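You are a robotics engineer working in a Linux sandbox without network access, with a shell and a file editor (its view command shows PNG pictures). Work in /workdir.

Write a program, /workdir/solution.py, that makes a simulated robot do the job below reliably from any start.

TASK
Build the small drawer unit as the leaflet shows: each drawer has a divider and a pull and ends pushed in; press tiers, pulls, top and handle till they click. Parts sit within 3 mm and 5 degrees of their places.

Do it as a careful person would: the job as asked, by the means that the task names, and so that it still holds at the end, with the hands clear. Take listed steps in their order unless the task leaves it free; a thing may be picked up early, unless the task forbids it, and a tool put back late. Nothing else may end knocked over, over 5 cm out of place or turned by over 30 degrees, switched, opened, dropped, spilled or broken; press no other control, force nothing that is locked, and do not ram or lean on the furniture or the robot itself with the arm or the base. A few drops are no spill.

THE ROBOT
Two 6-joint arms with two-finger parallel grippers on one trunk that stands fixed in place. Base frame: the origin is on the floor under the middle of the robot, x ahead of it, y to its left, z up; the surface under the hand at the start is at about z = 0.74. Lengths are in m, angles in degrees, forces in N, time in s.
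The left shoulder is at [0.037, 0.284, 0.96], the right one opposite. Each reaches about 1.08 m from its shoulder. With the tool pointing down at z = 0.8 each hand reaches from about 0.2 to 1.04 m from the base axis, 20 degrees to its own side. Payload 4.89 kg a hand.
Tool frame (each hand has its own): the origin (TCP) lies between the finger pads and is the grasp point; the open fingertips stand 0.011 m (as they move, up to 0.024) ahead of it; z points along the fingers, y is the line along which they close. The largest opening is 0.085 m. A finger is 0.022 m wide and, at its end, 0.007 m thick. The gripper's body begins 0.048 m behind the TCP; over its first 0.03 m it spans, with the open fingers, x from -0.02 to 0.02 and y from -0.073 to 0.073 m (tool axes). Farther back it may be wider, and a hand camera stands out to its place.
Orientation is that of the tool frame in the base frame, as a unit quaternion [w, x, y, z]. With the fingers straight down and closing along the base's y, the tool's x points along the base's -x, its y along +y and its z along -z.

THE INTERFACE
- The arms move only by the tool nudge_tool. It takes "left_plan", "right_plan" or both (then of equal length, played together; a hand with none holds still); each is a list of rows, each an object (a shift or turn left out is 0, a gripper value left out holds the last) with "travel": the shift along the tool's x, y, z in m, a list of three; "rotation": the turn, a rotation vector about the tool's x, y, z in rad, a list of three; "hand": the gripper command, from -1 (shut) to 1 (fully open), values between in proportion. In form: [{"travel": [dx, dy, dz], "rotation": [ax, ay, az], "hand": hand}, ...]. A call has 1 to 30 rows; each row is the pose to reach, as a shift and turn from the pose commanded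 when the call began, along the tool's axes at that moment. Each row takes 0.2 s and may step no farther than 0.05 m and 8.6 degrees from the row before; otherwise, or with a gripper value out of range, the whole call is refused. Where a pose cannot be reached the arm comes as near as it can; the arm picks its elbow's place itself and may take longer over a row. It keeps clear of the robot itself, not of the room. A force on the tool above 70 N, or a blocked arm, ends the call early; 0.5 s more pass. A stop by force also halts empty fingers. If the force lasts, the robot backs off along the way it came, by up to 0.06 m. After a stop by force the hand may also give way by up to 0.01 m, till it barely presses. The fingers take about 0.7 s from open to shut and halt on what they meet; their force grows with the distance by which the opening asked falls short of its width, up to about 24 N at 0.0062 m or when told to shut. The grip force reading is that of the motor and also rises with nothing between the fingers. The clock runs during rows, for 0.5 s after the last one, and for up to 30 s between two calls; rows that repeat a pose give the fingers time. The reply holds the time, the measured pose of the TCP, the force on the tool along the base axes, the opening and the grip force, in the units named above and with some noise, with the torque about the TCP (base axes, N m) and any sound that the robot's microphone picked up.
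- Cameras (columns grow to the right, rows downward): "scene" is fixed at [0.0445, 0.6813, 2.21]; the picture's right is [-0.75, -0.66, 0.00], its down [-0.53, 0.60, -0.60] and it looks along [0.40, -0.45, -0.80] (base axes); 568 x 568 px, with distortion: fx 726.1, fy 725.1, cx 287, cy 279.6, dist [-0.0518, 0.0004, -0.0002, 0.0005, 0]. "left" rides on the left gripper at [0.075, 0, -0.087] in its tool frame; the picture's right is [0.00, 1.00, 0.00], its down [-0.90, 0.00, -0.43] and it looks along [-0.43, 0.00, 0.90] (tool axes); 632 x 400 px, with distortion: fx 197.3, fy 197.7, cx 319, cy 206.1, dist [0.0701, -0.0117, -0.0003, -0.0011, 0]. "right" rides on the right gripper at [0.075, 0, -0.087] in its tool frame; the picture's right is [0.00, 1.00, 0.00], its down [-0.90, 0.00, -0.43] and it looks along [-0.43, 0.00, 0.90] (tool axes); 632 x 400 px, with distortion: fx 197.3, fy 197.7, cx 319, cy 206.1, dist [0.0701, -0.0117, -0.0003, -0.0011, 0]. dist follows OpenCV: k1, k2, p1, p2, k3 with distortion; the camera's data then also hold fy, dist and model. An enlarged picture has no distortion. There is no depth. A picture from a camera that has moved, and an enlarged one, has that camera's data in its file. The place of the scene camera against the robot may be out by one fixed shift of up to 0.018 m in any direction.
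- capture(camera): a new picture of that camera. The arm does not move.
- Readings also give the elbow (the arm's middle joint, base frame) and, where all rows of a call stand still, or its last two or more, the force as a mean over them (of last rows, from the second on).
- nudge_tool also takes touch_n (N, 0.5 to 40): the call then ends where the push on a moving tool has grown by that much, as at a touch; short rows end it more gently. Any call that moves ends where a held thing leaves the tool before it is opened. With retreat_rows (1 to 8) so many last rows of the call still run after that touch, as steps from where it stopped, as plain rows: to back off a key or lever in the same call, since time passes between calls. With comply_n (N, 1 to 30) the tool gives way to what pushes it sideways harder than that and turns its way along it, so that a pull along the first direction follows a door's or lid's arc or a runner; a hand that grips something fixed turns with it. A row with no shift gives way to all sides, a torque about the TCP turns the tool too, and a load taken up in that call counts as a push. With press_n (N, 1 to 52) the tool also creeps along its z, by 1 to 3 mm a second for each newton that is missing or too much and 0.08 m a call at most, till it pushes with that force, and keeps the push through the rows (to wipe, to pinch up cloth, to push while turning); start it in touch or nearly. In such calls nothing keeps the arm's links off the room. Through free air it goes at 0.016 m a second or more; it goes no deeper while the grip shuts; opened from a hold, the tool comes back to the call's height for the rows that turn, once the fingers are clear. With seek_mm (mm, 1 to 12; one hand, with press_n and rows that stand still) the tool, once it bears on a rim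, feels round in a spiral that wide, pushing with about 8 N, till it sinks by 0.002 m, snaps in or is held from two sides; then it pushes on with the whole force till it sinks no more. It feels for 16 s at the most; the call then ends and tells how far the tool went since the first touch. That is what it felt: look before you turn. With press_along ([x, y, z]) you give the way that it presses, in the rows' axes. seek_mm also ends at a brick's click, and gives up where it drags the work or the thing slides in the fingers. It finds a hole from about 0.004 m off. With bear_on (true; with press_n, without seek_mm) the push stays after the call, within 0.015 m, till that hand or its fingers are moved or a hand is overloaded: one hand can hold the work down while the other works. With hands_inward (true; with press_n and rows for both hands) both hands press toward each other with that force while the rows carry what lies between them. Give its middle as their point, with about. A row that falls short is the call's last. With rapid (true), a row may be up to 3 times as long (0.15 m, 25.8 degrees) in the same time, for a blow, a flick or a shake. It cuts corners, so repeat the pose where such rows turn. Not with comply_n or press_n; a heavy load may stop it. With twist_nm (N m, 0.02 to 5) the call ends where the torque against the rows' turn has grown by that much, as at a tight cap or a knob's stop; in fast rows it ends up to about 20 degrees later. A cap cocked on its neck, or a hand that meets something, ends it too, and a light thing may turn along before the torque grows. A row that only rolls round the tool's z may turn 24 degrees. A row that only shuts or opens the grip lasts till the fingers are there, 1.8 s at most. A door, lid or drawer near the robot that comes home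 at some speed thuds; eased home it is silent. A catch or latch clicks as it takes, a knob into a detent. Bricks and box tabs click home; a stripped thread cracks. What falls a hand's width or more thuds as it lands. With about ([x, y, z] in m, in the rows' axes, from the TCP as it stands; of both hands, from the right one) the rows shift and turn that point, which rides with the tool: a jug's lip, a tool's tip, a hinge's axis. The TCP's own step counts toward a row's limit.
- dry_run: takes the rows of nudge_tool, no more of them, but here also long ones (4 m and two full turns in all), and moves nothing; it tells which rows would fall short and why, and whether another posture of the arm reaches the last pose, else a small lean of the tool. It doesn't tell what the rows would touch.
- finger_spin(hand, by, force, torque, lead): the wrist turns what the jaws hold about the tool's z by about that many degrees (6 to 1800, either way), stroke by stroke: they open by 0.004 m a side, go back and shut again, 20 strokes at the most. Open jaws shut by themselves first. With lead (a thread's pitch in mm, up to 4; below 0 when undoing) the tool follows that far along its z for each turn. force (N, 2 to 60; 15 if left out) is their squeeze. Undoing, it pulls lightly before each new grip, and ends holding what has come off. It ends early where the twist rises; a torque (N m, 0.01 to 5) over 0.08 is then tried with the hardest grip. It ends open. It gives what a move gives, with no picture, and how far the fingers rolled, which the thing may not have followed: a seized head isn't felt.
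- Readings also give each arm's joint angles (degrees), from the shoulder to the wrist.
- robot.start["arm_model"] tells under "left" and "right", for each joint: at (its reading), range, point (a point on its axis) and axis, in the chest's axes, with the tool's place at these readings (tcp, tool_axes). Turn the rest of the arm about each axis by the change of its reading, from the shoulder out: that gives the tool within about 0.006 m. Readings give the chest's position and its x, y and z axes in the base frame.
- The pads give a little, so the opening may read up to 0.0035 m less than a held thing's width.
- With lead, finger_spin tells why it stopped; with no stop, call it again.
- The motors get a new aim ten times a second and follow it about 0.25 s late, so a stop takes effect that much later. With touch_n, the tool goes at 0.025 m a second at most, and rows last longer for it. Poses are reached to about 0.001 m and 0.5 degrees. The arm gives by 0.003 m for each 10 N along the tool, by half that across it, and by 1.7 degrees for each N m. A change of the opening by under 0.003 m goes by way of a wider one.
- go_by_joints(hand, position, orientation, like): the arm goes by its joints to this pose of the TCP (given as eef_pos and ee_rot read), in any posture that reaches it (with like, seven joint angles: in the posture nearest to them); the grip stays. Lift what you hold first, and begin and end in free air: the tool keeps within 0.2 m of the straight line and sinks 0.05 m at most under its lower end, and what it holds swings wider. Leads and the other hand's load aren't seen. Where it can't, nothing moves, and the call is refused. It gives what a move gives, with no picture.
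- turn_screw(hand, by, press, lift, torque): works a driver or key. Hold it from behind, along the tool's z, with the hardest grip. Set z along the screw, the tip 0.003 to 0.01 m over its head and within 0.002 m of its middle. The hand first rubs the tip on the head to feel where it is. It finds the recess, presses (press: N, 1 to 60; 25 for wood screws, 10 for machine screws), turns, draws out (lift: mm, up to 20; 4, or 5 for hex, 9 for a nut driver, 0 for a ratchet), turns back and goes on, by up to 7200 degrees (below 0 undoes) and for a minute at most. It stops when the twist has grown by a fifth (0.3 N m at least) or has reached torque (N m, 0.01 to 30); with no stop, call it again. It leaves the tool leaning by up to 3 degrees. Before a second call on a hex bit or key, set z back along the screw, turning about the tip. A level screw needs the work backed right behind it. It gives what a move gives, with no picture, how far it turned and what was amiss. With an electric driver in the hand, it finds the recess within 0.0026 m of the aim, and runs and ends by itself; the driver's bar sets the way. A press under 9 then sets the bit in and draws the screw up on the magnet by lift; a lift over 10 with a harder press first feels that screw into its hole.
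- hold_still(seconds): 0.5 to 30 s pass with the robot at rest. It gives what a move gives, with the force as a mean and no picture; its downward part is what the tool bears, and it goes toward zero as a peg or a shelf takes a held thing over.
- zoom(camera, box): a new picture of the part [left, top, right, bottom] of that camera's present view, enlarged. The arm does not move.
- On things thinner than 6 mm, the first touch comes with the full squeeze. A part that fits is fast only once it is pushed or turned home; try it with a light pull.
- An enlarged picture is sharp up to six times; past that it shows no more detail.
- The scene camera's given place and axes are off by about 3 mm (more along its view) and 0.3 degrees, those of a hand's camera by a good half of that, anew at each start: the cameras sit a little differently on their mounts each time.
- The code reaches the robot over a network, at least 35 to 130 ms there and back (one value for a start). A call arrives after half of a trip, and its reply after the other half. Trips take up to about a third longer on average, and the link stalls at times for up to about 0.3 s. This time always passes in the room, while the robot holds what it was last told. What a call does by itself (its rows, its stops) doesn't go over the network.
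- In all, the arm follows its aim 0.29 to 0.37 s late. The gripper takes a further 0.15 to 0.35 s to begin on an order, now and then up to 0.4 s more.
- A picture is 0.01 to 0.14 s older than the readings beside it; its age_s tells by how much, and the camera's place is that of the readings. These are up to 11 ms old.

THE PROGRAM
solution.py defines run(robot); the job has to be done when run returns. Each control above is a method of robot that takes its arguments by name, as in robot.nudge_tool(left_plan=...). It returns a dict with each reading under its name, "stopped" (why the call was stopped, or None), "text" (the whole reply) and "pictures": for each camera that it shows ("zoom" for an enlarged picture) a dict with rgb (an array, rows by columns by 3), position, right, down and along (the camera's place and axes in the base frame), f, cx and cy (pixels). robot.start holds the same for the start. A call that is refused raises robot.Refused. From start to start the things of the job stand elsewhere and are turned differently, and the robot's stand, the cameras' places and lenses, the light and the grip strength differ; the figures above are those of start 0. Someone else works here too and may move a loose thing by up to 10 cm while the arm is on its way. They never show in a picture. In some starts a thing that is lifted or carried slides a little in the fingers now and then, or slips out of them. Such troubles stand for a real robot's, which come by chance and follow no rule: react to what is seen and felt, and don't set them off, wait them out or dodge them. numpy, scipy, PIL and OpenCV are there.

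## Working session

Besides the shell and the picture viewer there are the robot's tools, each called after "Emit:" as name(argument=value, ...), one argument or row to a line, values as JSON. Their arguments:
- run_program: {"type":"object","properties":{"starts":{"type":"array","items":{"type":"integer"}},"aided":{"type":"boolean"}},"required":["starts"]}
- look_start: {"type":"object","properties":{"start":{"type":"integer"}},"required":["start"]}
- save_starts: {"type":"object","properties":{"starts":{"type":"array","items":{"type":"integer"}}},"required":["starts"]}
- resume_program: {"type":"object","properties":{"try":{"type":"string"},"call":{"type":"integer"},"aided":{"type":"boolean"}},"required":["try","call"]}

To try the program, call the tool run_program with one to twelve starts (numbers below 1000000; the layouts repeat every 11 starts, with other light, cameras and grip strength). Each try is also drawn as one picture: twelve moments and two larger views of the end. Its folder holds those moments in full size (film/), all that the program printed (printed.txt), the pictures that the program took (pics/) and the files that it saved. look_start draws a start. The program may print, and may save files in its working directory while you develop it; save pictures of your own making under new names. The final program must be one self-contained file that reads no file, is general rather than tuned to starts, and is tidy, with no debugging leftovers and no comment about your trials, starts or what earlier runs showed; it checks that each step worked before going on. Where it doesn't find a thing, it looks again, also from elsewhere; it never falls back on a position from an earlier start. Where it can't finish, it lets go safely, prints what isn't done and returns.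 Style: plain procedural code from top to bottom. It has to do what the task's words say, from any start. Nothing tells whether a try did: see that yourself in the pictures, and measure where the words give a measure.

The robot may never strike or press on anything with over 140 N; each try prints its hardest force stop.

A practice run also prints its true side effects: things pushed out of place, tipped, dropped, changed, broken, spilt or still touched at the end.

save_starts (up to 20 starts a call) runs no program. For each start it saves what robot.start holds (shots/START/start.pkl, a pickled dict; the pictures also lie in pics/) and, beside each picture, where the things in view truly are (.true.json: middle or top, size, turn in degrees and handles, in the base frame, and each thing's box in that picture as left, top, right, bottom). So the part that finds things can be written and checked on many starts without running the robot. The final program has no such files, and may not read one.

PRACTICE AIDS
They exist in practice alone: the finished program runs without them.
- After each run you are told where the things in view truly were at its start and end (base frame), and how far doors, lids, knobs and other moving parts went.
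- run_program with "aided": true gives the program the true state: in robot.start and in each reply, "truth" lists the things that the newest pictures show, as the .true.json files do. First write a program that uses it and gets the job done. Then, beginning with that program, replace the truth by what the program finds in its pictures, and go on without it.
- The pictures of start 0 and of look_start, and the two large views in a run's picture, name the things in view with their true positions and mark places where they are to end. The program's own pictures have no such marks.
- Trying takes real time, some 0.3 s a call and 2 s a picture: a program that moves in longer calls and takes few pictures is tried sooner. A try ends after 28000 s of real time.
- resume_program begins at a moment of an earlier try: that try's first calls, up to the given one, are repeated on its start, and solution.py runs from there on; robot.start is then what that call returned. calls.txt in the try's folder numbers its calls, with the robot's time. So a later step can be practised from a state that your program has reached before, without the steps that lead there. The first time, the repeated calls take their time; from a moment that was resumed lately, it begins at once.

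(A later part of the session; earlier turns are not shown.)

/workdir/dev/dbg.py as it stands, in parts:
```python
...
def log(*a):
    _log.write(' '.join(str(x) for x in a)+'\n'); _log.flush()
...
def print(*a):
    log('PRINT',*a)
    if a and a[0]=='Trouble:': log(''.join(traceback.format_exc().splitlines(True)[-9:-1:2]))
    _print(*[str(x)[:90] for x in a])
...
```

```bash
cd /workdir && cat > tmp/rec.py <<'E'
import sys,re,glob
# recovery story of a run
for d in sorted(sum((glob.glob(f'/workdir/runs/{a}*') for a in sys.argv[1:]),[])):
    print('##',d.split('/')[-1]); on=False
    for l in open(d+'/log.txt').read().split('\n'):
        if l.startswith('== state'): call=l.split()[2]
        if l.startswith('PRINT DROP'): on=True; print(); print('@'+call,l[6:]); continue
        if l.startswith('PRINT') and 'left the tool' not in l: print('  !',l[6:].replace('Trouble: ','')); on=True
        if not on: continue
        if l.startswith('>> recognise'): print('  @'+call,'look',l[13:])
        if l.startswith('<< fit_freely'): print('     ',l[14:].replace(', True)','').replace(', False)',''))
        if l.startswith('<< recognise') and 'None)' not in l and not l.endswith('None'): print('      in',l.split()[-2:])
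        if l.startswith(('>> pick_up','>> drag','>> lay_down')): print('  @'+call,l[3:110])
        if l.startswith(('>> hand_over','>> set_down')): print('  @'+call,l[3:55])
        if l.startswith('<< inspect'): print('  ok',l[11:]); on=False
E
python tmp/rec.py 024_start2 024_start5
```

```text
## 024_start2

@51 DROP pull 1 11
  @82 look ([775.0, -125.0, 742.0], [([772.0, -120.0, 751.0], 94.0, 90)])
      ([0.73, 0.94, 652.06], [771.5, -120.8, 751.3], [0.82, 0.58, 0.02], 'gap', 1.2
  @82 drag ('pull 1', [-7.5, -29.0, -0.0])
  @97 look ([764.0, -150.0, 751.0], [([765.0, -127.0, 751.0], 98.0, 90)])
      ([0.69, 0.88, 631.35], [764.7, -127.3, 751.2], [0.81, 0.58, -0.0], 'gap', 1.2
  @97 drag ('pull 1', [-9.1, -28.6, -0.0])
  @111 look ([756.0, -156.0, 751.0], [([763.0, -128.0, 751.0], 102.0, 90)])
      ([0.69, 0.89, 610.72], [763.3, -128.9, 751.0], [0.82, 0.58, 0.0], 'gap', 1.0
  @111 drag ('pull 1', [-9.4, -28.5, -0.0])
  @125 look ([754.0, -157.0, 751.0], [([761.0, -143.0, 751.0], 109.0, 90)])
      ([0.66, 0.86, 609.79], [761.4, -142.8, 750.0], [0.81, 0.58, 0.03], 'gap', -0.2
  @125 hand_over ('pull 1', 'right', [805.4, -105.6, 902.2,
  @125 pick_up ('pull 1', 'right', 'tilt', 21, 'w', 17.8, [25.0, 4.0, 9.0], 0.0)
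  ok ('pull 1', [0.1, 0.2, 0.7, -0.53, -0.04, -0.35])

@152 DROP divider 1 3
  @183 look ([905.0, 145.0, 742.0], [([907.0, 136.0, 741.0], -92.0, 90), ([903.0, 238.0, 761.0], -83.0, 0)])
      ([0.81, 0.83, 603.53], [907.4, 136.2, 740.1], [-0.0, 1.0, 0.02], 'gap', -0.3
  @183 hand_over ('divider 1', 'left', [887.5, 116.9, 860.4
  @183 pick_up ('divider 1', 'left', 'tilt', 1, 'w', 30.0, [-30.0, 25.0, 15.0], 0.0)
  ok ('divider 1', [0.0, 1.0, -0.0, 2.23, -0.14, -0.01])

@263 DROP divider 2 2
  @295 look ([890.0, 210.0, 763.0], [([888.0, 208.0, 771.0], -84.0, 0), ([938.0, 242.0, 761.0], -83.0, 0)])
      ([0.76, 0.78, 526.79], [888.0, 208.8, 770.0], [0.0, -0.01, -1.0], 'gap', 0.2
  @295 hand_over ('divider 2', 'left', [799.5, -96.5, 895.7
  @295 pick_up ('divider 2', 'left', 'tilt', 1, 'w', 2.9, [-0.0, 0.0, -4.0], 0.0)
  @311 hand_over ('divider 2', 'right', [777.0, -76.9, 870.
  ok ('divider 2', [-0.4, -0.2, 0.3, -1.34, -0.4, -0.01])

@398 DROP divider 3 2
  @431 look ([940.0, 230.0, 763.0], [([939.0, 235.0, 761.0], -83.0, 0)])
      ([0.84, 0.87, 480.17], [938.5, 234.9, 760.5], [0.0, 0.01, 1.0], 'gap', -6.9
  @439 look ([840.0, 15.0, 826.0], [([808.0, -39.0, 761.0], -90.0, 0), ([808.0, -40.0, 805.0], 89.0, 180)])
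      ([0.63, 0.41, 150.92], [818.8, 9.1, 843.9], [-0.01, 0.0, 1.0], 'gap', -2.3
      in ["'yellow", "tier')"]
  @439 drag ('divider 3', [-21.2, -48.3, 0.0])
  ! the fingertips can't get there
  @461 look ([830.0, 10.0, 833.0], [([808.0, -39.0, 761.0], -90.0, 0), ([808.0, -40.0, 805.0], 89.0, 180)])
      ([0.42, 0.53, 134.42], [813.7, -17.4, 868.3], [-0.48, 0.81, -0.34], 'gap', -0.7
  @469 look ([765.0, 10.0, 833.0], [([808.0, -39.0, 761.0], -90.0, 0), ([808.0, -40.0, 805.0], 89.0, 180)])
      ([0.33, 0.29, 54.19], [830.7, 28.0, 885.9], [-1.0, 0.01, -0.02], 'gap', 7.8
  @478 look ([795.0, -105.0, 812.0], [([808.0, -39.0, 761.0], -90.0, 0), ([808.0, -40.0, 805.0], 89.0, 180)])
      ([0.44, 0.39, 65.7], [732.0, -43.6, 829.8], [1.0, 0.04, 0.05], 'gap', -2.3
  @486 look ([750.0, -55.0, 826.0], [([808.0, -39.0, 761.0], -90.0, 0), ([808.0, -40.0, 805.0], 89.0, 180)])
      ([0.75, 0.65, 273.86], [786.5, 4.5, 851.8], [0.0, 0.02, 1.0], 'gap', 0.0
      in ["'yellow", "tier')"]
  @486 drag ('divider 3', [11.0, -43.9, -0.0])
  @499 look ([798.0, -39.0, 852.0], [([808.0, -38.0, 761.0], -90.0, 0), ([808.0, -39.0, 805.0], 89.0, 180)])
      ([0.53, 0.5, 154.06], [799.0, 23.6, 820.8], [-0.05, -0.77, 0.64], 'gap', 0.0
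  @499 drag ('divider 3', [0.7, 30.0, -0.0])
  @512 look ([800.0, 54.0, 821.0], [([808.0, -39.0, 805.0], 89.0, 180)])
      ([0.48, 0.23, 154.79], [849.3, 15.2, 809.4], [1.0, -0.0, 0.0], 'gap', -3.6
  ! the divider 3 is not seen after sliding it
  @534 look ([830.0, 15.0, 826.0], [([808.0, -38.0, 761.0], -90.0, 0), ([808.0, -39.0, 805.0], 89.0, 180)])
      ([0.72, 0.42, 152.38], [840.4, 7.9, 807.0], [-1.0, 0.0, 0.0], 'gap', -1.8
      in ["'purple", "tier')"]
  @534 drag ('divider 3', [-42.8, -46.7, 0.0])
  ! the fingertips can't get there
  @556 look ([835.0, 10.0, 833.0], [([808.0, -38.0, 761.0], -90.0, 0), ([808.0, -39.0, 805.0], 89.0, 180)])
      ([0.39, 0.47, 109.83], [824.6, -8.7, 859.9], [-0.49, -0.8, 0.35], 'gap', -3.6
  @564 look ([770.0, 15.0, 826.0], [([808.0, -38.0, 761.0], -90.0, 0), ([808.0, -39.0, 805.0], 89.0, 180)])
      ([0.43, 0.68, 44.06], [826.2, -1.5, 905.4], [-1.0, -0.03, 0.02], 'gap', -0.1
  @572 look ([845.0, -85.0, 833.0], [([808.0, -38.0, 761.0], -90.0, 0), ([808.0, -39.0, 805.0], 89.0, 180)])
      ([0.94, 0.38, 95.95], [814.9, -86.5, 843.7], [0.01, -0.04, 1.0], 'gap', -3.6
      in ["'yellow", "tier')"]
  @572 pick_up ('divider 3', 'right', 'tilt', 6, 'w', 2.9, [10.0, 0.0, 39.0], 1.6)
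  ! the divider 3 is not where it was
  @590 pick_up ('divider 3', 'right', 'tilt', 2, 'w', 2.9, [12.0, 0.0, 38.0], 1.7)
  ! the divider 3 is not where it was
  ! SKIP ('divider', 'drawer 2') ['divider 3']
  @607 pick_up ('top tray', 'left', 'tilt', 20, 'w', 3.0, [48.0, 30.0, 31.0], 2.2)

@607 DROP top tray 7
  @638 look ([865.0, -15.0, 868.0], [([841.0, -17.0, 883.0], -92.0, 6)])
      ([0.49, 0.88, 649.02], [839.8, -19.9, 882.6], [-0.07, 0.07, 1.0], 'gap', 1.5
  @646 look ([1050.0, 85.0, 805.0], [([1005.0, 111.0, 748.0], -35.0, 180)])
      ([0.28, 0.96, 45.76], [1132.3, 120.7, 784.3], [0.54, 0.1, -0.84], 'gap', 0.0
  @654 look ([1055.0, -25.0, 805.0], [])
      ([0.45, 0.92, 447.1], [1070.7, -32.4, 782.0], [0.62, 0.17, -0.77], 'gap', -9.9
  @662 look ([760.0, -40.0, 903.0], [])
      ([0.55, 0.72, 534.18], [798.4, -38.1, 860.6], [0.05, -0.0, 1.0], 'gap', -5.1
  ! no top tray is to be seen
  @684 look ([1000.0, 90.0, 749.0], [([1005.0, 111.0, 748.0], -35.0, 180)])
      ([0.83, 0.93, 808.46], [1006.0, 110.6, 747.1], [0.0, -0.0, -1.0], 'gap', 0.1
  @684 drag ('top tray', [16.1, -25.3, 0.0])
  ! the fingertips can't get there
  @698 drag ('top tray', [16.1, -25.3, 0.0])
  ! the fingertips can't get there
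  @712 drag ('top tray', [16.1, -25.3, 0.0])
  ! the fingertips can't get there
  @726 drag ('top tray', [16.1, -25.3, 0.0])
  ! the fingertips can't get there
  ! Not done: top tray, handle, pushing the drawers in
## 024_start5

@66 DROP divider 3 7
  @99 look ([770.0, -70.0, 749.0], [([756.0, -58.0, 777.0], -74.0, 25)])
      ([0.55, 0.95, 118.92], [776.6, -76.6, 828.9], [-0.99, 0.11, 0.08], 'gap', 16.0
  @107 look ([790.0, 75.0, 742.0], [])
      ([0.63, 0.67, 208.28], [777.9, 70.0, 759.0], [0.0, -0.03, -1.0], 'gap', 0.1
  @107 set_down ('yellow tier', [720.0, -240.0, 739.1, -0.0
  @107 pick_up ('yellow tier', 'right', 'tilt', 0, 'w', 3.0, [48.0, 4.0, 42.0], 2.1)

@107 DROP yellow tier 5
  @139 look ([720.0, -210.0, 742.0], [([718.0, -213.0, 765.0], -91.0, 0)])
      ([0.75, 0.94, 1314.85], [718.0, -213.5, 763.4], [-0.0, 0.0, 1.0], 'gap', -0.8
  @147 look ([750.0, -70.0, 742.0], [([738.0, -67.0, 747.0], -31.0, 90)])
      ([0.77, 0.7, 301.53], [738.0, -67.0, 747.0], [-0.0, 1.0, 0.0], 'gap', 1.0
      in ["'drawer", "2')"]
  @147 set_down ('yellow tier', [720.0, -255.0, 739.1, -0.0
  @147 pick_up ('yellow tier', 'right', 'tilt', 0, 'w', 3.0, [0.0, 64.0, 42.0], 0.6)
  @159 drag ('divider 3', [0.3, 6.8, 0.0])
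  @172 look ([738.0, -60.0, 747.0], [([738.0, -66.0, 747.0], -31.0, 90)])
      ([0.85, 0.77, 350.35], [738.1, -65.3, 747.1], [0.0, -1.0, 0.03], 'gap', 0.6
      in ["'drawer", "2')"]
  @172 drag ('divider 3', [0.3, 5.2, 0.0])
  @185 look ([738.0, -60.0, 747.0], [([737.0, -63.0, 747.0], -31.0, 90)])
      ([0.83, 0.4, 372.37], [737.8, -62.2, 746.9], [0.0, -1.0, 0.04], 'gap', 0.3
      in ["'drawer", "2')"]
  @185 drag ('divider 3', [0.5, 2.0, 0.0])
  @199 look ([738.0, -60.0, 747.0], [([737.0, -61.0, 747.0], -31.0, 90)])
      ([0.84, 0.44, 373.95], [737.3, -60.4, 746.7], [0.0, -1.0, 0.04], 'gap', 0.0
      in ["'drawer", "2')"]
  @199 drag ('divider 3', [1.0, 0.2, 0.0])
  @213 look ([738.0, -60.0, 747.0], [([738.0, -61.0, 747.0], -31.0, 90)])
      ([0.8, 0.42, 346.93], [737.8, -60.3, 747.0], [-0.0, -1.0, -0.01], 'gap', 0.9
      in ["'drawer", "2')"]
  @213 drag ('divider 3', [0.6, 0.2, 0.0])
  @227 look ([738.0, -60.0, 747.0], [([738.0, -61.0, 747.0], -31.0, 90)])
      ([0.84, 0.44, 368.79], [738.5, -60.1, 746.7], [-0.0, -1.0, -0.04], 'gap', 0.1
      in ["'drawer", "2')"]
  ! SKIP ('divider', 'drawer 2') ['divider 3']
  @227 pick_up ('purple tier', 'left', 'tilt', 0, 'w', 3.0, [-48.0, 4.0, 42.0], 0.9)
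  ok ('purple tier', [0.4, -0.1, -0.1, -0.1, -0.18, 0.01])

@264 DROP pull 2 6
  @295 look ([835.0, -175.0, 742.0], [([833.0, -169.0, 752.0], -96.0, 90)])
      ([0.63, 0.87, 594.36], [833.2, -168.7, 750.9], [-0.01, -1.0, -0.0], 'gap', 0.3
  @295 hand_over ('pull 2', 'right', [712.6, -18.1, 884.6, 
  @295 pick_up ('pull 2', 'right', 'tilt', 1, 'w', 31.8, [0.0, -14.0, 9.0], 0.0)
  ! the pull 2 does not go onto its seat
  ! the pull 2 does not go onto its seat
  @444 lay_down left
  @472 look ([725.0, 120.0, 742.0], [([719.0, 119.0, 749.0], 90.0, 180)])
      ([0.69, 0.85, 797.36], [720.0, 119.4, 748.1], [-0.0, 0.0, -1.0], 'gap', 0.1
  @472 hand_over ('pull 2', 'left', [760.2, -2.9, 934.7, 10
  @472 pick_up ('pull 2', 'left', 'tilt', 0, 'w', 24.0, [0.0, 0.0, -10.0], 0.0)
  @489 set_down ('pull 2', [705.0, 90.0, 739.1, 0.0, 0.0, 3
  @496 pick_up ('pull 2', 'left', 'tilt', 0, 'w', 24.0, [0.0, 0.0, 27.0], 0.3)
  ok ('pull 2', [-0.2, -0.0, 1.1, -0.15, -0.01, -0.12])

@520 DROP divider 2 1
  @551 look ([865.0, 250.0, 756.0], [([841.0, 255.0, 761.0], -109.0, 0), ([861.0, 247.0, 757.0], -110.0, 90)])
      ([0.73, 0.92, 410.78], [860.8, 247.1, 756.6], [0.0, 1.0, 0.01], 'gap', -0.1
  @551 drag ('divider 2', [-28.6, 9.1, 0.0])
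  ! the fingertips can't get there
  @565 drag ('divider 2', [-28.7, 8.6, 0.0])
  ! the fingertips can't get there
  @579 drag ('divider 2', [-28.8, 8.5, 0.0])
  ! the fingertips can't get there
  ! SKIP ('divider', 'drawer 1') ['divider 2']
  @593 pick_up ('yellow tier', 'right', 'tilt', 0, 'w', 3.0, [48.0, 4.0, 42.0], 0.1)
  ok ('yellow tier', [0.0, -0.3, 1.8, -0.03, -0.07, -0.09])

@644 DROP pull 3 2
  @677 look ([1045.0, -290.0, 742.0], [([1041.0, -292.0, 749.0], 88.0, 180)])
      ([0.63, 0.88, 576.34], [1041.8, -292.1, 748.5], [-0.0, 0.01, 1.0], 'gap', 0.3
  @677 pick_up ('pull 3', 'right', 'tilt', 26, 'w', 13.3, [-0.0, -20.0, 29.0], 4.1)
  ! the pull 3 does not go onto its seat
  @741 lay_down right
  @771 look ([725.0, 120.0, 742.0], [([719.0, 121.0, 749.0], 89.0, 180)])
      ([0.64, 0.83, 689.99], [720.3, 121.2, 748.2], [-0.0, -0.0, -1.0], 'gap', 0.0
  @771 hand_over ('pull 3', 'left', [721.3, 5.8, 1068.0, 10
  @771 pick_up ('pull 3', 'left', 'tilt', 0, 'w', 24.0, [0.0, 0.0, -10.0], 0.0)
  @788 set_down ('pull 3', [675.0, 90.0, 739.1, 0.0, 0.0, 3
  @795 pick_up ('pull 3', 'left', 'tilt', 0, 'w', 24.0, [0.0, 0.0, 27.0], 0.3)
  ok ('pull 3', [-0.0, 0.2, 1.2, -0.5, -0.49, 0.02])

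@811 DROP divider 1 9
  @842 look ([855.0, 245.0, 756.0], [([857.0, 248.0, 757.0], -109.0, 90)])
      ([0.74, 0.91, 555.44], [857.5, 248.0, 756.9], [0.0, -1.0, 0.01], 'gap', 0.2
  @842 hand_over ('divider 1', 'left', [868.5, 174.5, 915.7
  @842 pick_up ('divider 1', 'left', 'tilt', 0, 'w', 30.0, [20.0, -25.0, 15.0], 0.0)
  ok ('divider 1', [0.9, -0.1, 2.7, 1.12, -0.34, 0.08])

@868 DROP top tray 4
  @900 look ([890.0, 20.0, 742.0], [([882.0, 18.0, 748.0], 44.0, 0)])
      ([0.79, 0.91, 1515.86], [882.3, 18.4, 747.5], [0.0, 0.0, 1.0], 'gap', 0.3
  @900 pick_up ('top tray', 'left', 'tilt', 5, 'w', 3.0, [-2.0, -64.0, 30.0], 0.8)
  ok ('top tray', [0.4, -0.4, 1.8, -0.12, -0.09, 0.09])

@923 DROP handle 11
```

```bash
cd /workdir && python tmp/rec.py 024_start7 024_start8; tail -n 5 runs/024_start[58]/log.txt | cut -c1-200
```

```text
## 024_start7

@63 DROP pull 3 5
  @94 look ([780.0, -160.0, 742.0], [([780.0, -162.0, 752.0], -102.0, 90)])
      ([0.61, 0.87, 489.5], [779.9, -162.3, 750.9], [-0.01, -1.0, -0.0], 'gap', 0.3
  @94 set_down ('pull 3', [780.0, -375.0, 739.2, 0.0, 0.0,
  @94 pick_up ('pull 3', 'right', 'tilt', 30, 'w', 31.8, [-0.0, -13.0, 22.0], 8.6)
  @107 pick_up ('pull 3', 'right', 'tilt', 0, 'w', 24.0, [0.0, 0.0, 27.0], 0.3)
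  ok ('pull 3', [0.2, 0.4, 0.5, 0.31, -0.75, -0.44])

@123 DROP divider 1 2
  @155 look ([785.0, 105.0, 749.0], [([780.0, 102.0, 763.0], -78.0, 90)])
      ([0.36, 0.72, 84.63], [790.9, 103.1, 746.0], [-0.11, -0.99, 0.02], 'gap', -2.5
  @163 look ([690.0, 0.0, 742.0], [])
      ([0.6, 0.31, 99.32], [677.1, 19.9, 755.9], [0.01, -0.0, -1.0], 'gap', -2.1
  @171 look ([1090.0, 450.0, 812.0], [])
      ([0.29, 0.77, 36.78], [1092.4, 477.8, 795.5], [0.42, 0.23, -0.88], 'gap', 0.0
  @179 look ([1155.0, 465.0, 763.0], [])
      ([0.76, 0.85, 605.59], [1143.1, 522.5, 753.0], [0.08, -0.26, 0.96], 'gap', -4.2
  @179 pick_up ('divider 2', 'left', 'tilt', 0, 'w', 2.9, [0.0, 0.0, 38.0], 0.0)

@179 DROP divider 2 5
  @211 look ([785.0, 105.0, 749.0], [([780.0, 102.0, 763.0], -78.0, 90), ([773.0, 13.0, 764.0], -91.0, 90)])
      ([0.48, 0.84, 191.94], [781.0, 90.7, 762.9], [-0.53, -0.78, 0.34], 'gap', -4.7
  @219 look ([770.0, 5.0, 763.0], [([780.0, 102.0, 763.0], -78.0, 90), ([773.0, 13.0, 764.0], -91.0, 90)])
      ([0.67, 0.75, 377.33], [773.5, 17.1, 766.0], [-0.39, -0.92, 0.04], 'gap', -1.4
      in ["'drawer", "1')"]
  @227 look ([785.0, 105.0, 749.0], [([780.0, 102.0, 763.0], -78.0, 90), ([773.0, 13.0, 764.0], -91.0, 90)])
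      ([0.65, 0.79, 362.79], [780.1, 101.0, 763.4], [0.52, 0.85, 0.0], 'gap', 0.0
  @227 hand_over ('divider 1', 'left', [732.6, 64.6, 850.3,
  @227 pick_up ('divider 1', 'left', 'tilt', 8, 'w', 30.0, [-36.0, -24.0, 15.0], 0.0)
  ! the fingers met something on their way to the divider 1
  @246 hand_over ('divider 1', 'right', [721.0, -136.1, 871
  @246 pick_up ('divider 1', 'right', 'tilt', 8, 'w', 30.0, [-36.0, -24.0, 15.0], 0.0)
  ! the fingers did not close on the divider 1
  ! SKIP ('divider', 'drawer 1') ['divider 1', 'divider 2']
  @267 pick_up ('purple tier', 'left', 'tilt', 0, 'w', 3.0, [48.0, 4.0, 42.0], 0.1)
  ok ('purple tier', [-0.4, -0.4, 0.4, 0.09, 0.3, -0.07])

@282 DROP drawer 2 6
  @314 look ([700.0, -125.0, 742.0], [([695.0, -116.0, 758.0], 124.0, 0)])
      ([0.73, 0.99, 1018.09], [695.3, -115.9, 757.7], [-0.0, -0.0, 1.0], 'gap', 0.3
  @314 pick_up ('drawer 2', 'right', 'tilt', 15, 'w', 2.4, [-6.0, -62.0, 33.0], 1.6)
  ok ('drawer 2', [-0.4, -0.6, 0.8, 0.08, -0.02, -0.35])

@332 DROP pull 2 7
  @363 look ([730.0, -90.0, 742.0], [([729.0, -86.0, 751.0], 93.0, 90)])
      ([0.64, 0.92, 538.37], [728.7, -85.6, 751.2], [-0.81, 0.59, 0.01], 'gap', 0.7
  @363 hand_over ('pull 2', 'right', [692.1, 61.8, 868.1, -
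  @363 pick_up ('pull 2', 'right', 'tilt', 21, 'w', 17.8, [-25.0, 4.0, 9.0], 0.0)
  ok ('pull 2', [0.3, 0.1, 0.4, 0.92, 1.11, -0.06])
  ! the divider 2 has been moved
  @405 hand_over ('divider 2', 'left', [720.4, 175.2, 864.9
  @405 pick_up ('divider 2', 'left', 'tilt', 1, 'w', 30.0, [-21.0, 16.0, 15.0], 0.0)
  ! the divider 2 has been moved
  @430 look ([785.0, 95.0, 742.0], [([779.0, 108.0, 741.0], -74.0, 90), ([780.0, 10.0, 747.0], -91.0, 90)])
      ([0.82, 0.79, 565.05], [779.3, 108.3, 740.8], [0.0, -1.0, -0.01], 'gap', 0.0
  @430 hand_over ('divider 2', 'left', [736.8, 8.6, 863.1, 
  @430 pick_up ('divider 2', 'left', 'tilt', 0, 'w', 30.0, [-20.0, -25.0, 15.0], 0.0)
  ok ('divider 2', [1.1, 1.3, 0.2, 2.44, -0.16, 0.02])

@492 DROP pull 1 3
  @524 look ([645.0, -315.0, 742.0], [([643.0, -311.0, 749.0], -36.0, 180)])
      ([0.64, 0.84, 709.21], [642.2, -311.7, 748.0], [-0.0, -0.0, -1.0], 'gap', -0.3
  @524 hand_over ('pull 1', 'right', [830.9, -153.2, 1016.0
  @524 pick_up ('pull 1', 'right', 'tilt', 0, 'w', 24.0, [-0.0, 0.0, -10.0], 0.0)
  @539 set_down ('pull 1', [795.0, -150.0, 739.2, 0.0, 0.0,
  @546 pick_up ('pull 1', 'right', 'tilt', 0, 'w', 24.0, [0.0, 0.0, 27.0], 0.6)
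  ok ('pull 1', [-0.1, 0.3, 0.9, 0.13, -0.19, -0.01])

@564 DROP divider 3 3
  @596 look ([910.0, 185.0, 756.0], [([911.0, 187.0, 757.0], -76.0, 90)])
      ([0.78, 0.81, 595.65], [910.7, 186.8, 757.0], [0.0, 1.0, -0.01], 'gap', 0.2
  @596 hand_over ('divider 3', 'left', [737.2, -190.6, 847.
  @596 pick_up ('divider 3', 'left', 'tilt', 1, 'w', 30.0, [-30.0, 18.0, 15.0], 0.0)
  ok ('divider 3', [0.7, -1.3, 0.4, -2.32, -0.4, -0.06])

@628 DROP top tray 2
  @660 look ([910.0, 30.0, 742.0], [([911.0, 30.0, 748.0], 33.0, 0)])
      ([0.73, 0.9, 1284.31], [910.3, 30.6, 747.1], [0.0, 0.0, 1.0], 'gap', -0.3
  @660 pick_up ('top tray', 'left', 'tilt', 5, 'w', 3.0, [18.0, 64.0, 30.0], 1.7)
  ok ('top tray', [0.2, -0.2, 2.0, 0.0, 0.08, 0.06])

@683 DROP handle 4
  @714 look ([860.0, -65.0, 742.0], [([844.0, -60.0, 746.0], 112.0, 90)])
      ([0.59, 0.96, 378.19], [843.7, -59.9, 745.3], [0.0, -1.0, 0.0], 'gap', 0.4
  @714 hand_over ('handle', 'right', [750.5, 121.1, 898.6, 
  @714 pick_up ('handle', 'right', 'tilt', 30, 'w', 9.3, [13.0, -22.0, 36.0], 0.0)
  ok ('handle', [0.8, -0.6, 2.3, 0.35, -0.49, -0.23])
  ! Done.
## 024_start8

@64 DROP pull 2 1
  @96 look ([845.0, -360.0, 770.0], [([793.0, -400.0, 749.0], -64.0, 0), ([850.0, -369.0, 749.0], 53.0, 0)])
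      ([0.81, 0.9, 856.14], [849.6, -368.3, 748.9], [-0.0, -0.0, 1.0], 'gap', 0.0
  @96 pick_up ('pull 2', 'right', 'tilt', 0, 'w', 24.0, [0.0, 0.0, 27.0], 0.5)
  ok ('pull 2', [-0.6, 0.1, 0.8, 0.27, -0.55, -0.35])

@112 DROP divider 1 3
  @145 look ([780.0, 5.0, 742.0], [([773.0, 1.0, 747.0], 46.0, 90)])
      ([0.79, 0.62, 327.97], [772.7, 1.2, 746.6], [-0.0, -1.0, -0.01], 'gap', 0.2
      in ["'drawer", "1')"]
  @145 drag ('divider 1', [16.8, 0.9, 0.0])
  @159 look ([789.0, 2.0, 747.0], [([785.0, 1.0, 747.0], 46.0, 90)])
      ([0.8, 0.53, 374.83], [785.3, 1.3, 746.8], [-0.0, -1.0, 0.01], 'gap', -0.5
      in ["'drawer", "1')"]
  @159 drag ('divider 1', [4.2, 0.7, 0.0])
  @173 look ([789.0, 2.0, 747.0], [([788.0, 1.0, 747.0], 46.0, 90)])
      ([0.8, 0.54, 373.05], [787.7, 1.3, 746.7], [0.0, -1.0, -0.01], 'gap', 0.2
      in ["'drawer", "1')"]
  @173 drag ('divider 1', [1.8, 0.7, 0.0])
  @187 look ([789.0, 2.0, 747.0], [([788.0, 2.0, 747.0], 46.0, 90)])
      ([0.86, 0.56, 368.65], [788.2, 1.9, 746.7], [-0.0, -1.0, -0.05], 'gap', -0.3
      in ["'drawer", "1')"]
  @187 drag ('divider 1', [1.3, 0.1, 0.0])
  @201 look ([789.0, 2.0, 747.0], [([788.0, 2.0, 747.0], 46.0, 90)])
      ([0.8, 0.53, 372.57], [788.3, 1.8, 746.8], [0.0, 1.0, 0.01], 'gap', 0.4
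      in ["'drawer", "1')"]
  @201 drag ('divider 1', [1.1, 0.3, 0.0])
  @215 look ([789.0, 2.0, 747.0], [([789.0, 2.0, 747.0], 47.0, 90)])
      ([0.85, 0.6, 368.15], [789.1, 1.6, 746.8], [-0.0, -1.0, 0.05], 'gap', -0.2
      in ["'drawer", "1')"]
  @215 drag ('divider 1', [0.4, 0.4, 0.0])
  @229 look ([789.0, 2.0, 747.0], [([789.0, 3.0, 747.0], 47.0, 90)])
      ([0.87, 0.59, 376.88], [789.0, 2.3, 746.5], [-0.0, -1.0, 0.05], 'gap', -0.5
      in ["'drawer", "1')"]
  @229 drag ('divider 1', [0.5, -0.3, 0.0])
  @243 look ([789.0, 2.0, 746.0], [([789.0, 2.0, 747.0], 47.0, 90)])
      ([0.87, 0.6, 371.21], [789.0, 2.4, 746.5], [-0.0, -1.0, -0.05], 'gap', -0.5
      in ["'drawer", "1')"]
  ! SKIP ('divider', 'drawer 1') ['divider 1']
  @243 pick_up ('purple tier', 'left', 'tilt', 0, 'w', 3.0, [-48.0, 4.0, 42.0], 1.0)
  ok ('purple tier', [-0.3, -0.4, 0.1, 0.04, 0.16, 0.12])

@278 DROP pull 3 9
  @309 look ([785.0, -65.0, 742.0], [([781.0, -65.0, 752.0], 127.0, 90), ([731.0, 4.0, 770.0], -90.0, 0)])
      ([0.66, 0.61, 554.08], [780.5, -64.9, 752.8], [-0.01, 1.0, -0.0], 'gap', 0.9
  @309 drag ('pull 3', [-8.8, -28.7, -0.0])
  @322 look ([772.0, -94.0, 753.0], [([781.0, -65.0, 752.0], 127.0, 90)])
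      ([0.73, 0.66, 639.78], [780.9, -65.0, 753.0], [0.15, 0.99, 0.0], 'gap', 1.4
  @322 drag ('pull 3', [-8.6, -28.7, -0.0])
  @337 look ([772.0, -94.0, 753.0], [([779.0, -64.0, 752.0], 126.0, 90)])
      ([0.73, 0.7, 417.7], [779.3, -63.7, 752.4], [-0.01, 1.0, 0.01], 'gap', -0.3
  @337 drag ('pull 3', [-9.4, -28.5, -0.0])
  @351 look ([770.0, -92.0, 752.0], [([780.0, -63.0, 752.0], 125.0, 90)])
      ([0.71, 0.75, 387.26], [779.8, -63.6, 753.1], [0.09, 1.0, -0.01], 'gap', -0.2
  @351 drag ('pull 3', [-9.2, -28.6, -0.0])
  @365 look ([771.0, -92.0, 753.0], [([779.0, -64.0, 752.0], 125.0, 90)])
      ([0.71, 0.72, 400.89], [778.7, -63.8, 752.6], [0.06, 1.0, 0.01], 'gap', -0.1
  @365 drag ('pull 3', [-9.6, -28.4, -0.0])
  @379 look ([769.0, -92.0, 753.0], [([779.0, -63.0, 752.0], 124.0, 90)])
      ([0.46, 0.64, 195.68], [781.2, -62.4, 765.6], [0.21, -0.93, -0.3], 'gap', 0.3
  ! the pull 3 is not seen after sliding it
  @401 look ([785.0, -65.0, 742.0], [([779.0, -63.0, 752.0], 124.0, 90), ([731.0, 4.0, 770.0], -90.0, 0)])
      ([0.7, 0.61, 561.36], [779.2, -63.5, 753.0], [-0.09, 1.0, 0.0], 'gap', -0.2
  @401 drag ('pull 3', [-9.5, -28.5, -0.0])
  @414 look ([770.0, -92.0, 753.0], [([779.0, -63.0, 752.0], 124.0, 90)])
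      ([0.7, 0.67, 554.26], [778.9, -63.3, 752.9], [0.08, 1.0, 0.02], 'gap', -0.4
  @414 drag ('pull 3', [-9.6, -28.4, -0.0])
  @429 look ([769.0, -92.0, 753.0], [([778.0, -64.0, 752.0], 123.0, 90)])
      ([0.74, 0.69, 383.32], [778.4, -63.8, 752.9], [-0.07, 1.0, 0.02], 'gap', -0.0
  ! SKIP ('pull', 'drawer 2') ['pull 3']
  @429 pick_up ('divider 2', 'left', 'tilt', 0, 'w', 2.9, [0.0, 0.0, 38.0], 0.7)

@429 DROP divider 2 4
  @461 look ([820.0, 105.0, 742.0], [([825.0, 122.0, 751.0], 61.0, 108)])
      ([0.56, 0.79, 243.13], [825.0, 122.5, 743.6], [0.12, 0.98, -0.14], 'gap', -7.6
  @469 look ([815.0, -60.0, 763.0], [([789.0, 3.0, 747.0], 47.0, 90)])
      ([0.68, 0.7, 126.01], [783.3, -31.3, 786.1], [0.0, -1.0, -0.05], 'gap', -3.4
      in ["'purple", "tier')"]
  @469 drag ('divider 2', [18.4, 34.6, 0.0])
  @482 look ([802.0, 3.0, 786.0], [([798.0, 18.0, 747.0], 46.0, 90)])
      ([0.48, 0.62, 85.96], [802.6, -40.1, 794.7], [-0.02, -0.44, -0.9], 'gap', -1.1
  ! the divider 2 is not seen after sliding it
  @505 look ([805.0, -45.0, 756.0], [([798.0, 18.0, 747.0], 46.0, 90)])
      ([0.49, 0.82, 120.03], [834.8, -34.0, 757.7], [0.01, 0.06, 1.0], 'gap', -2.1
  @514 look ([810.0, 95.0, 742.0], [([798.0, 18.0, 747.0], 46.0, 90), ([825.0, 122.0, 751.0], 61.0, 108)])
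      ([0.57, 0.76, 232.22], [824.4, 122.4, 747.7], [0.1, 0.99, 0.07], 'gap', -4.9
  @523 look ([870.0, -35.0, 777.0], [([798.0, 18.0, 747.0], 46.0, 90)])
      ([0.39, 0.85, 119.73], [822.7, -49.6, 774.9], [0.04, -0.0, -1.0], 'gap', 3.2
  @531 look ([865.0, 445.0, 812.0], [])
      ([0.76, 1.0, 77.74], [1179.7, 384.8, 788.1], [-0.12, -0.99, -0.06], 'gap', 0.0
  @531 drag ('divider 2', [-18.0, -24.0, -0.0])
  ! the fingertips can't get there
  @553 look ([1130.0, 395.0, 777.0], [])
      ([0.5, 0.95, 292.65], [1159.1, 424.9, 739.6], [0.0, -1.0, 0.02], 'gap', -1.7
  @553 drag ('divider 2', [-16.1, -25.3, -0.0])
  ! the fingertips can't get there
  @575 look ([1165.0, 415.0, 756.0], [])
      ([0.51, 0.96, 302.57], [1165.3, 422.1, 745.1], [-0.01, -1.0, 0.02], 'gap', 3.5
  ! SKIP ('divider', 'drawer 2') ['divider 2']
  @575 pick_up ('yellow tier', 'right', 'tilt', 30, 'w', 3.0, [12.0, 64.0, 43.0], 3.6)
  ok ('yellow tier', [-0.3, -0.5, 1.1, 0.02, -0.1, 0.08])

@616 DROP pull 1 15
  @648 look ([830.0, -305.0, 742.0], [([828.0, -306.0, 752.0], 132.0, 90)])
      ([0.67, 0.9, 690.36], [828.3, -306.0, 751.4], [0.0, -1.0, -0.0], 'gap', 0.7
  @648 set_down ('pull 1', [825.0, -315.0, 739.4, 0.0, 0.0,
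  @648 pick_up ('pull 1', 'right', 'tilt', 30, 'w', 31.8, [-0.0, -13.0, 22.0], 6.7)
  @660 pick_up ('pull 1', 'right', 'tilt', 0, 'w', 24.0, [0.0, 0.0, 27.0], 0.3)
  ! the pull 1 does not go onto its seat
  ! the pull 1 does not go onto its seat
  @799 lay_down right
  @827 look ([785.0, -165.0, 742.0], [([779.0, -165.0, 749.0], 90.0, 180)])
      ([0.62, 0.88, 622.81], [780.2, -164.8, 748.3], [-0.0, -0.01, -1.0], 'gap', -0.2
  @827 hand_over ('pull 1', 'right', [764.4, 62.1, 996.4, 1
  @827 pick_up ('pull 1', 'right', 'tilt', 0, 'w', 24.0, [-0.0, 0.0, -10.0], 0.0)
==> runs/024_start5/log.txt <==
    if time.time()-_t0>CAP[0]: raise TimeoutError('cap')
                               ^^^^^^^^^^^^^^^^^^^^^^^^^
TimeoutError: cap

== end real 3303

==> runs/024_start8/log.txt <==
    if time.time()-_t0>CAP[0]: raise TimeoutError('cap')
                               ^^^^^^^^^^^^^^^^^^^^^^^^^
TimeoutError: cap

== end real 3311
```

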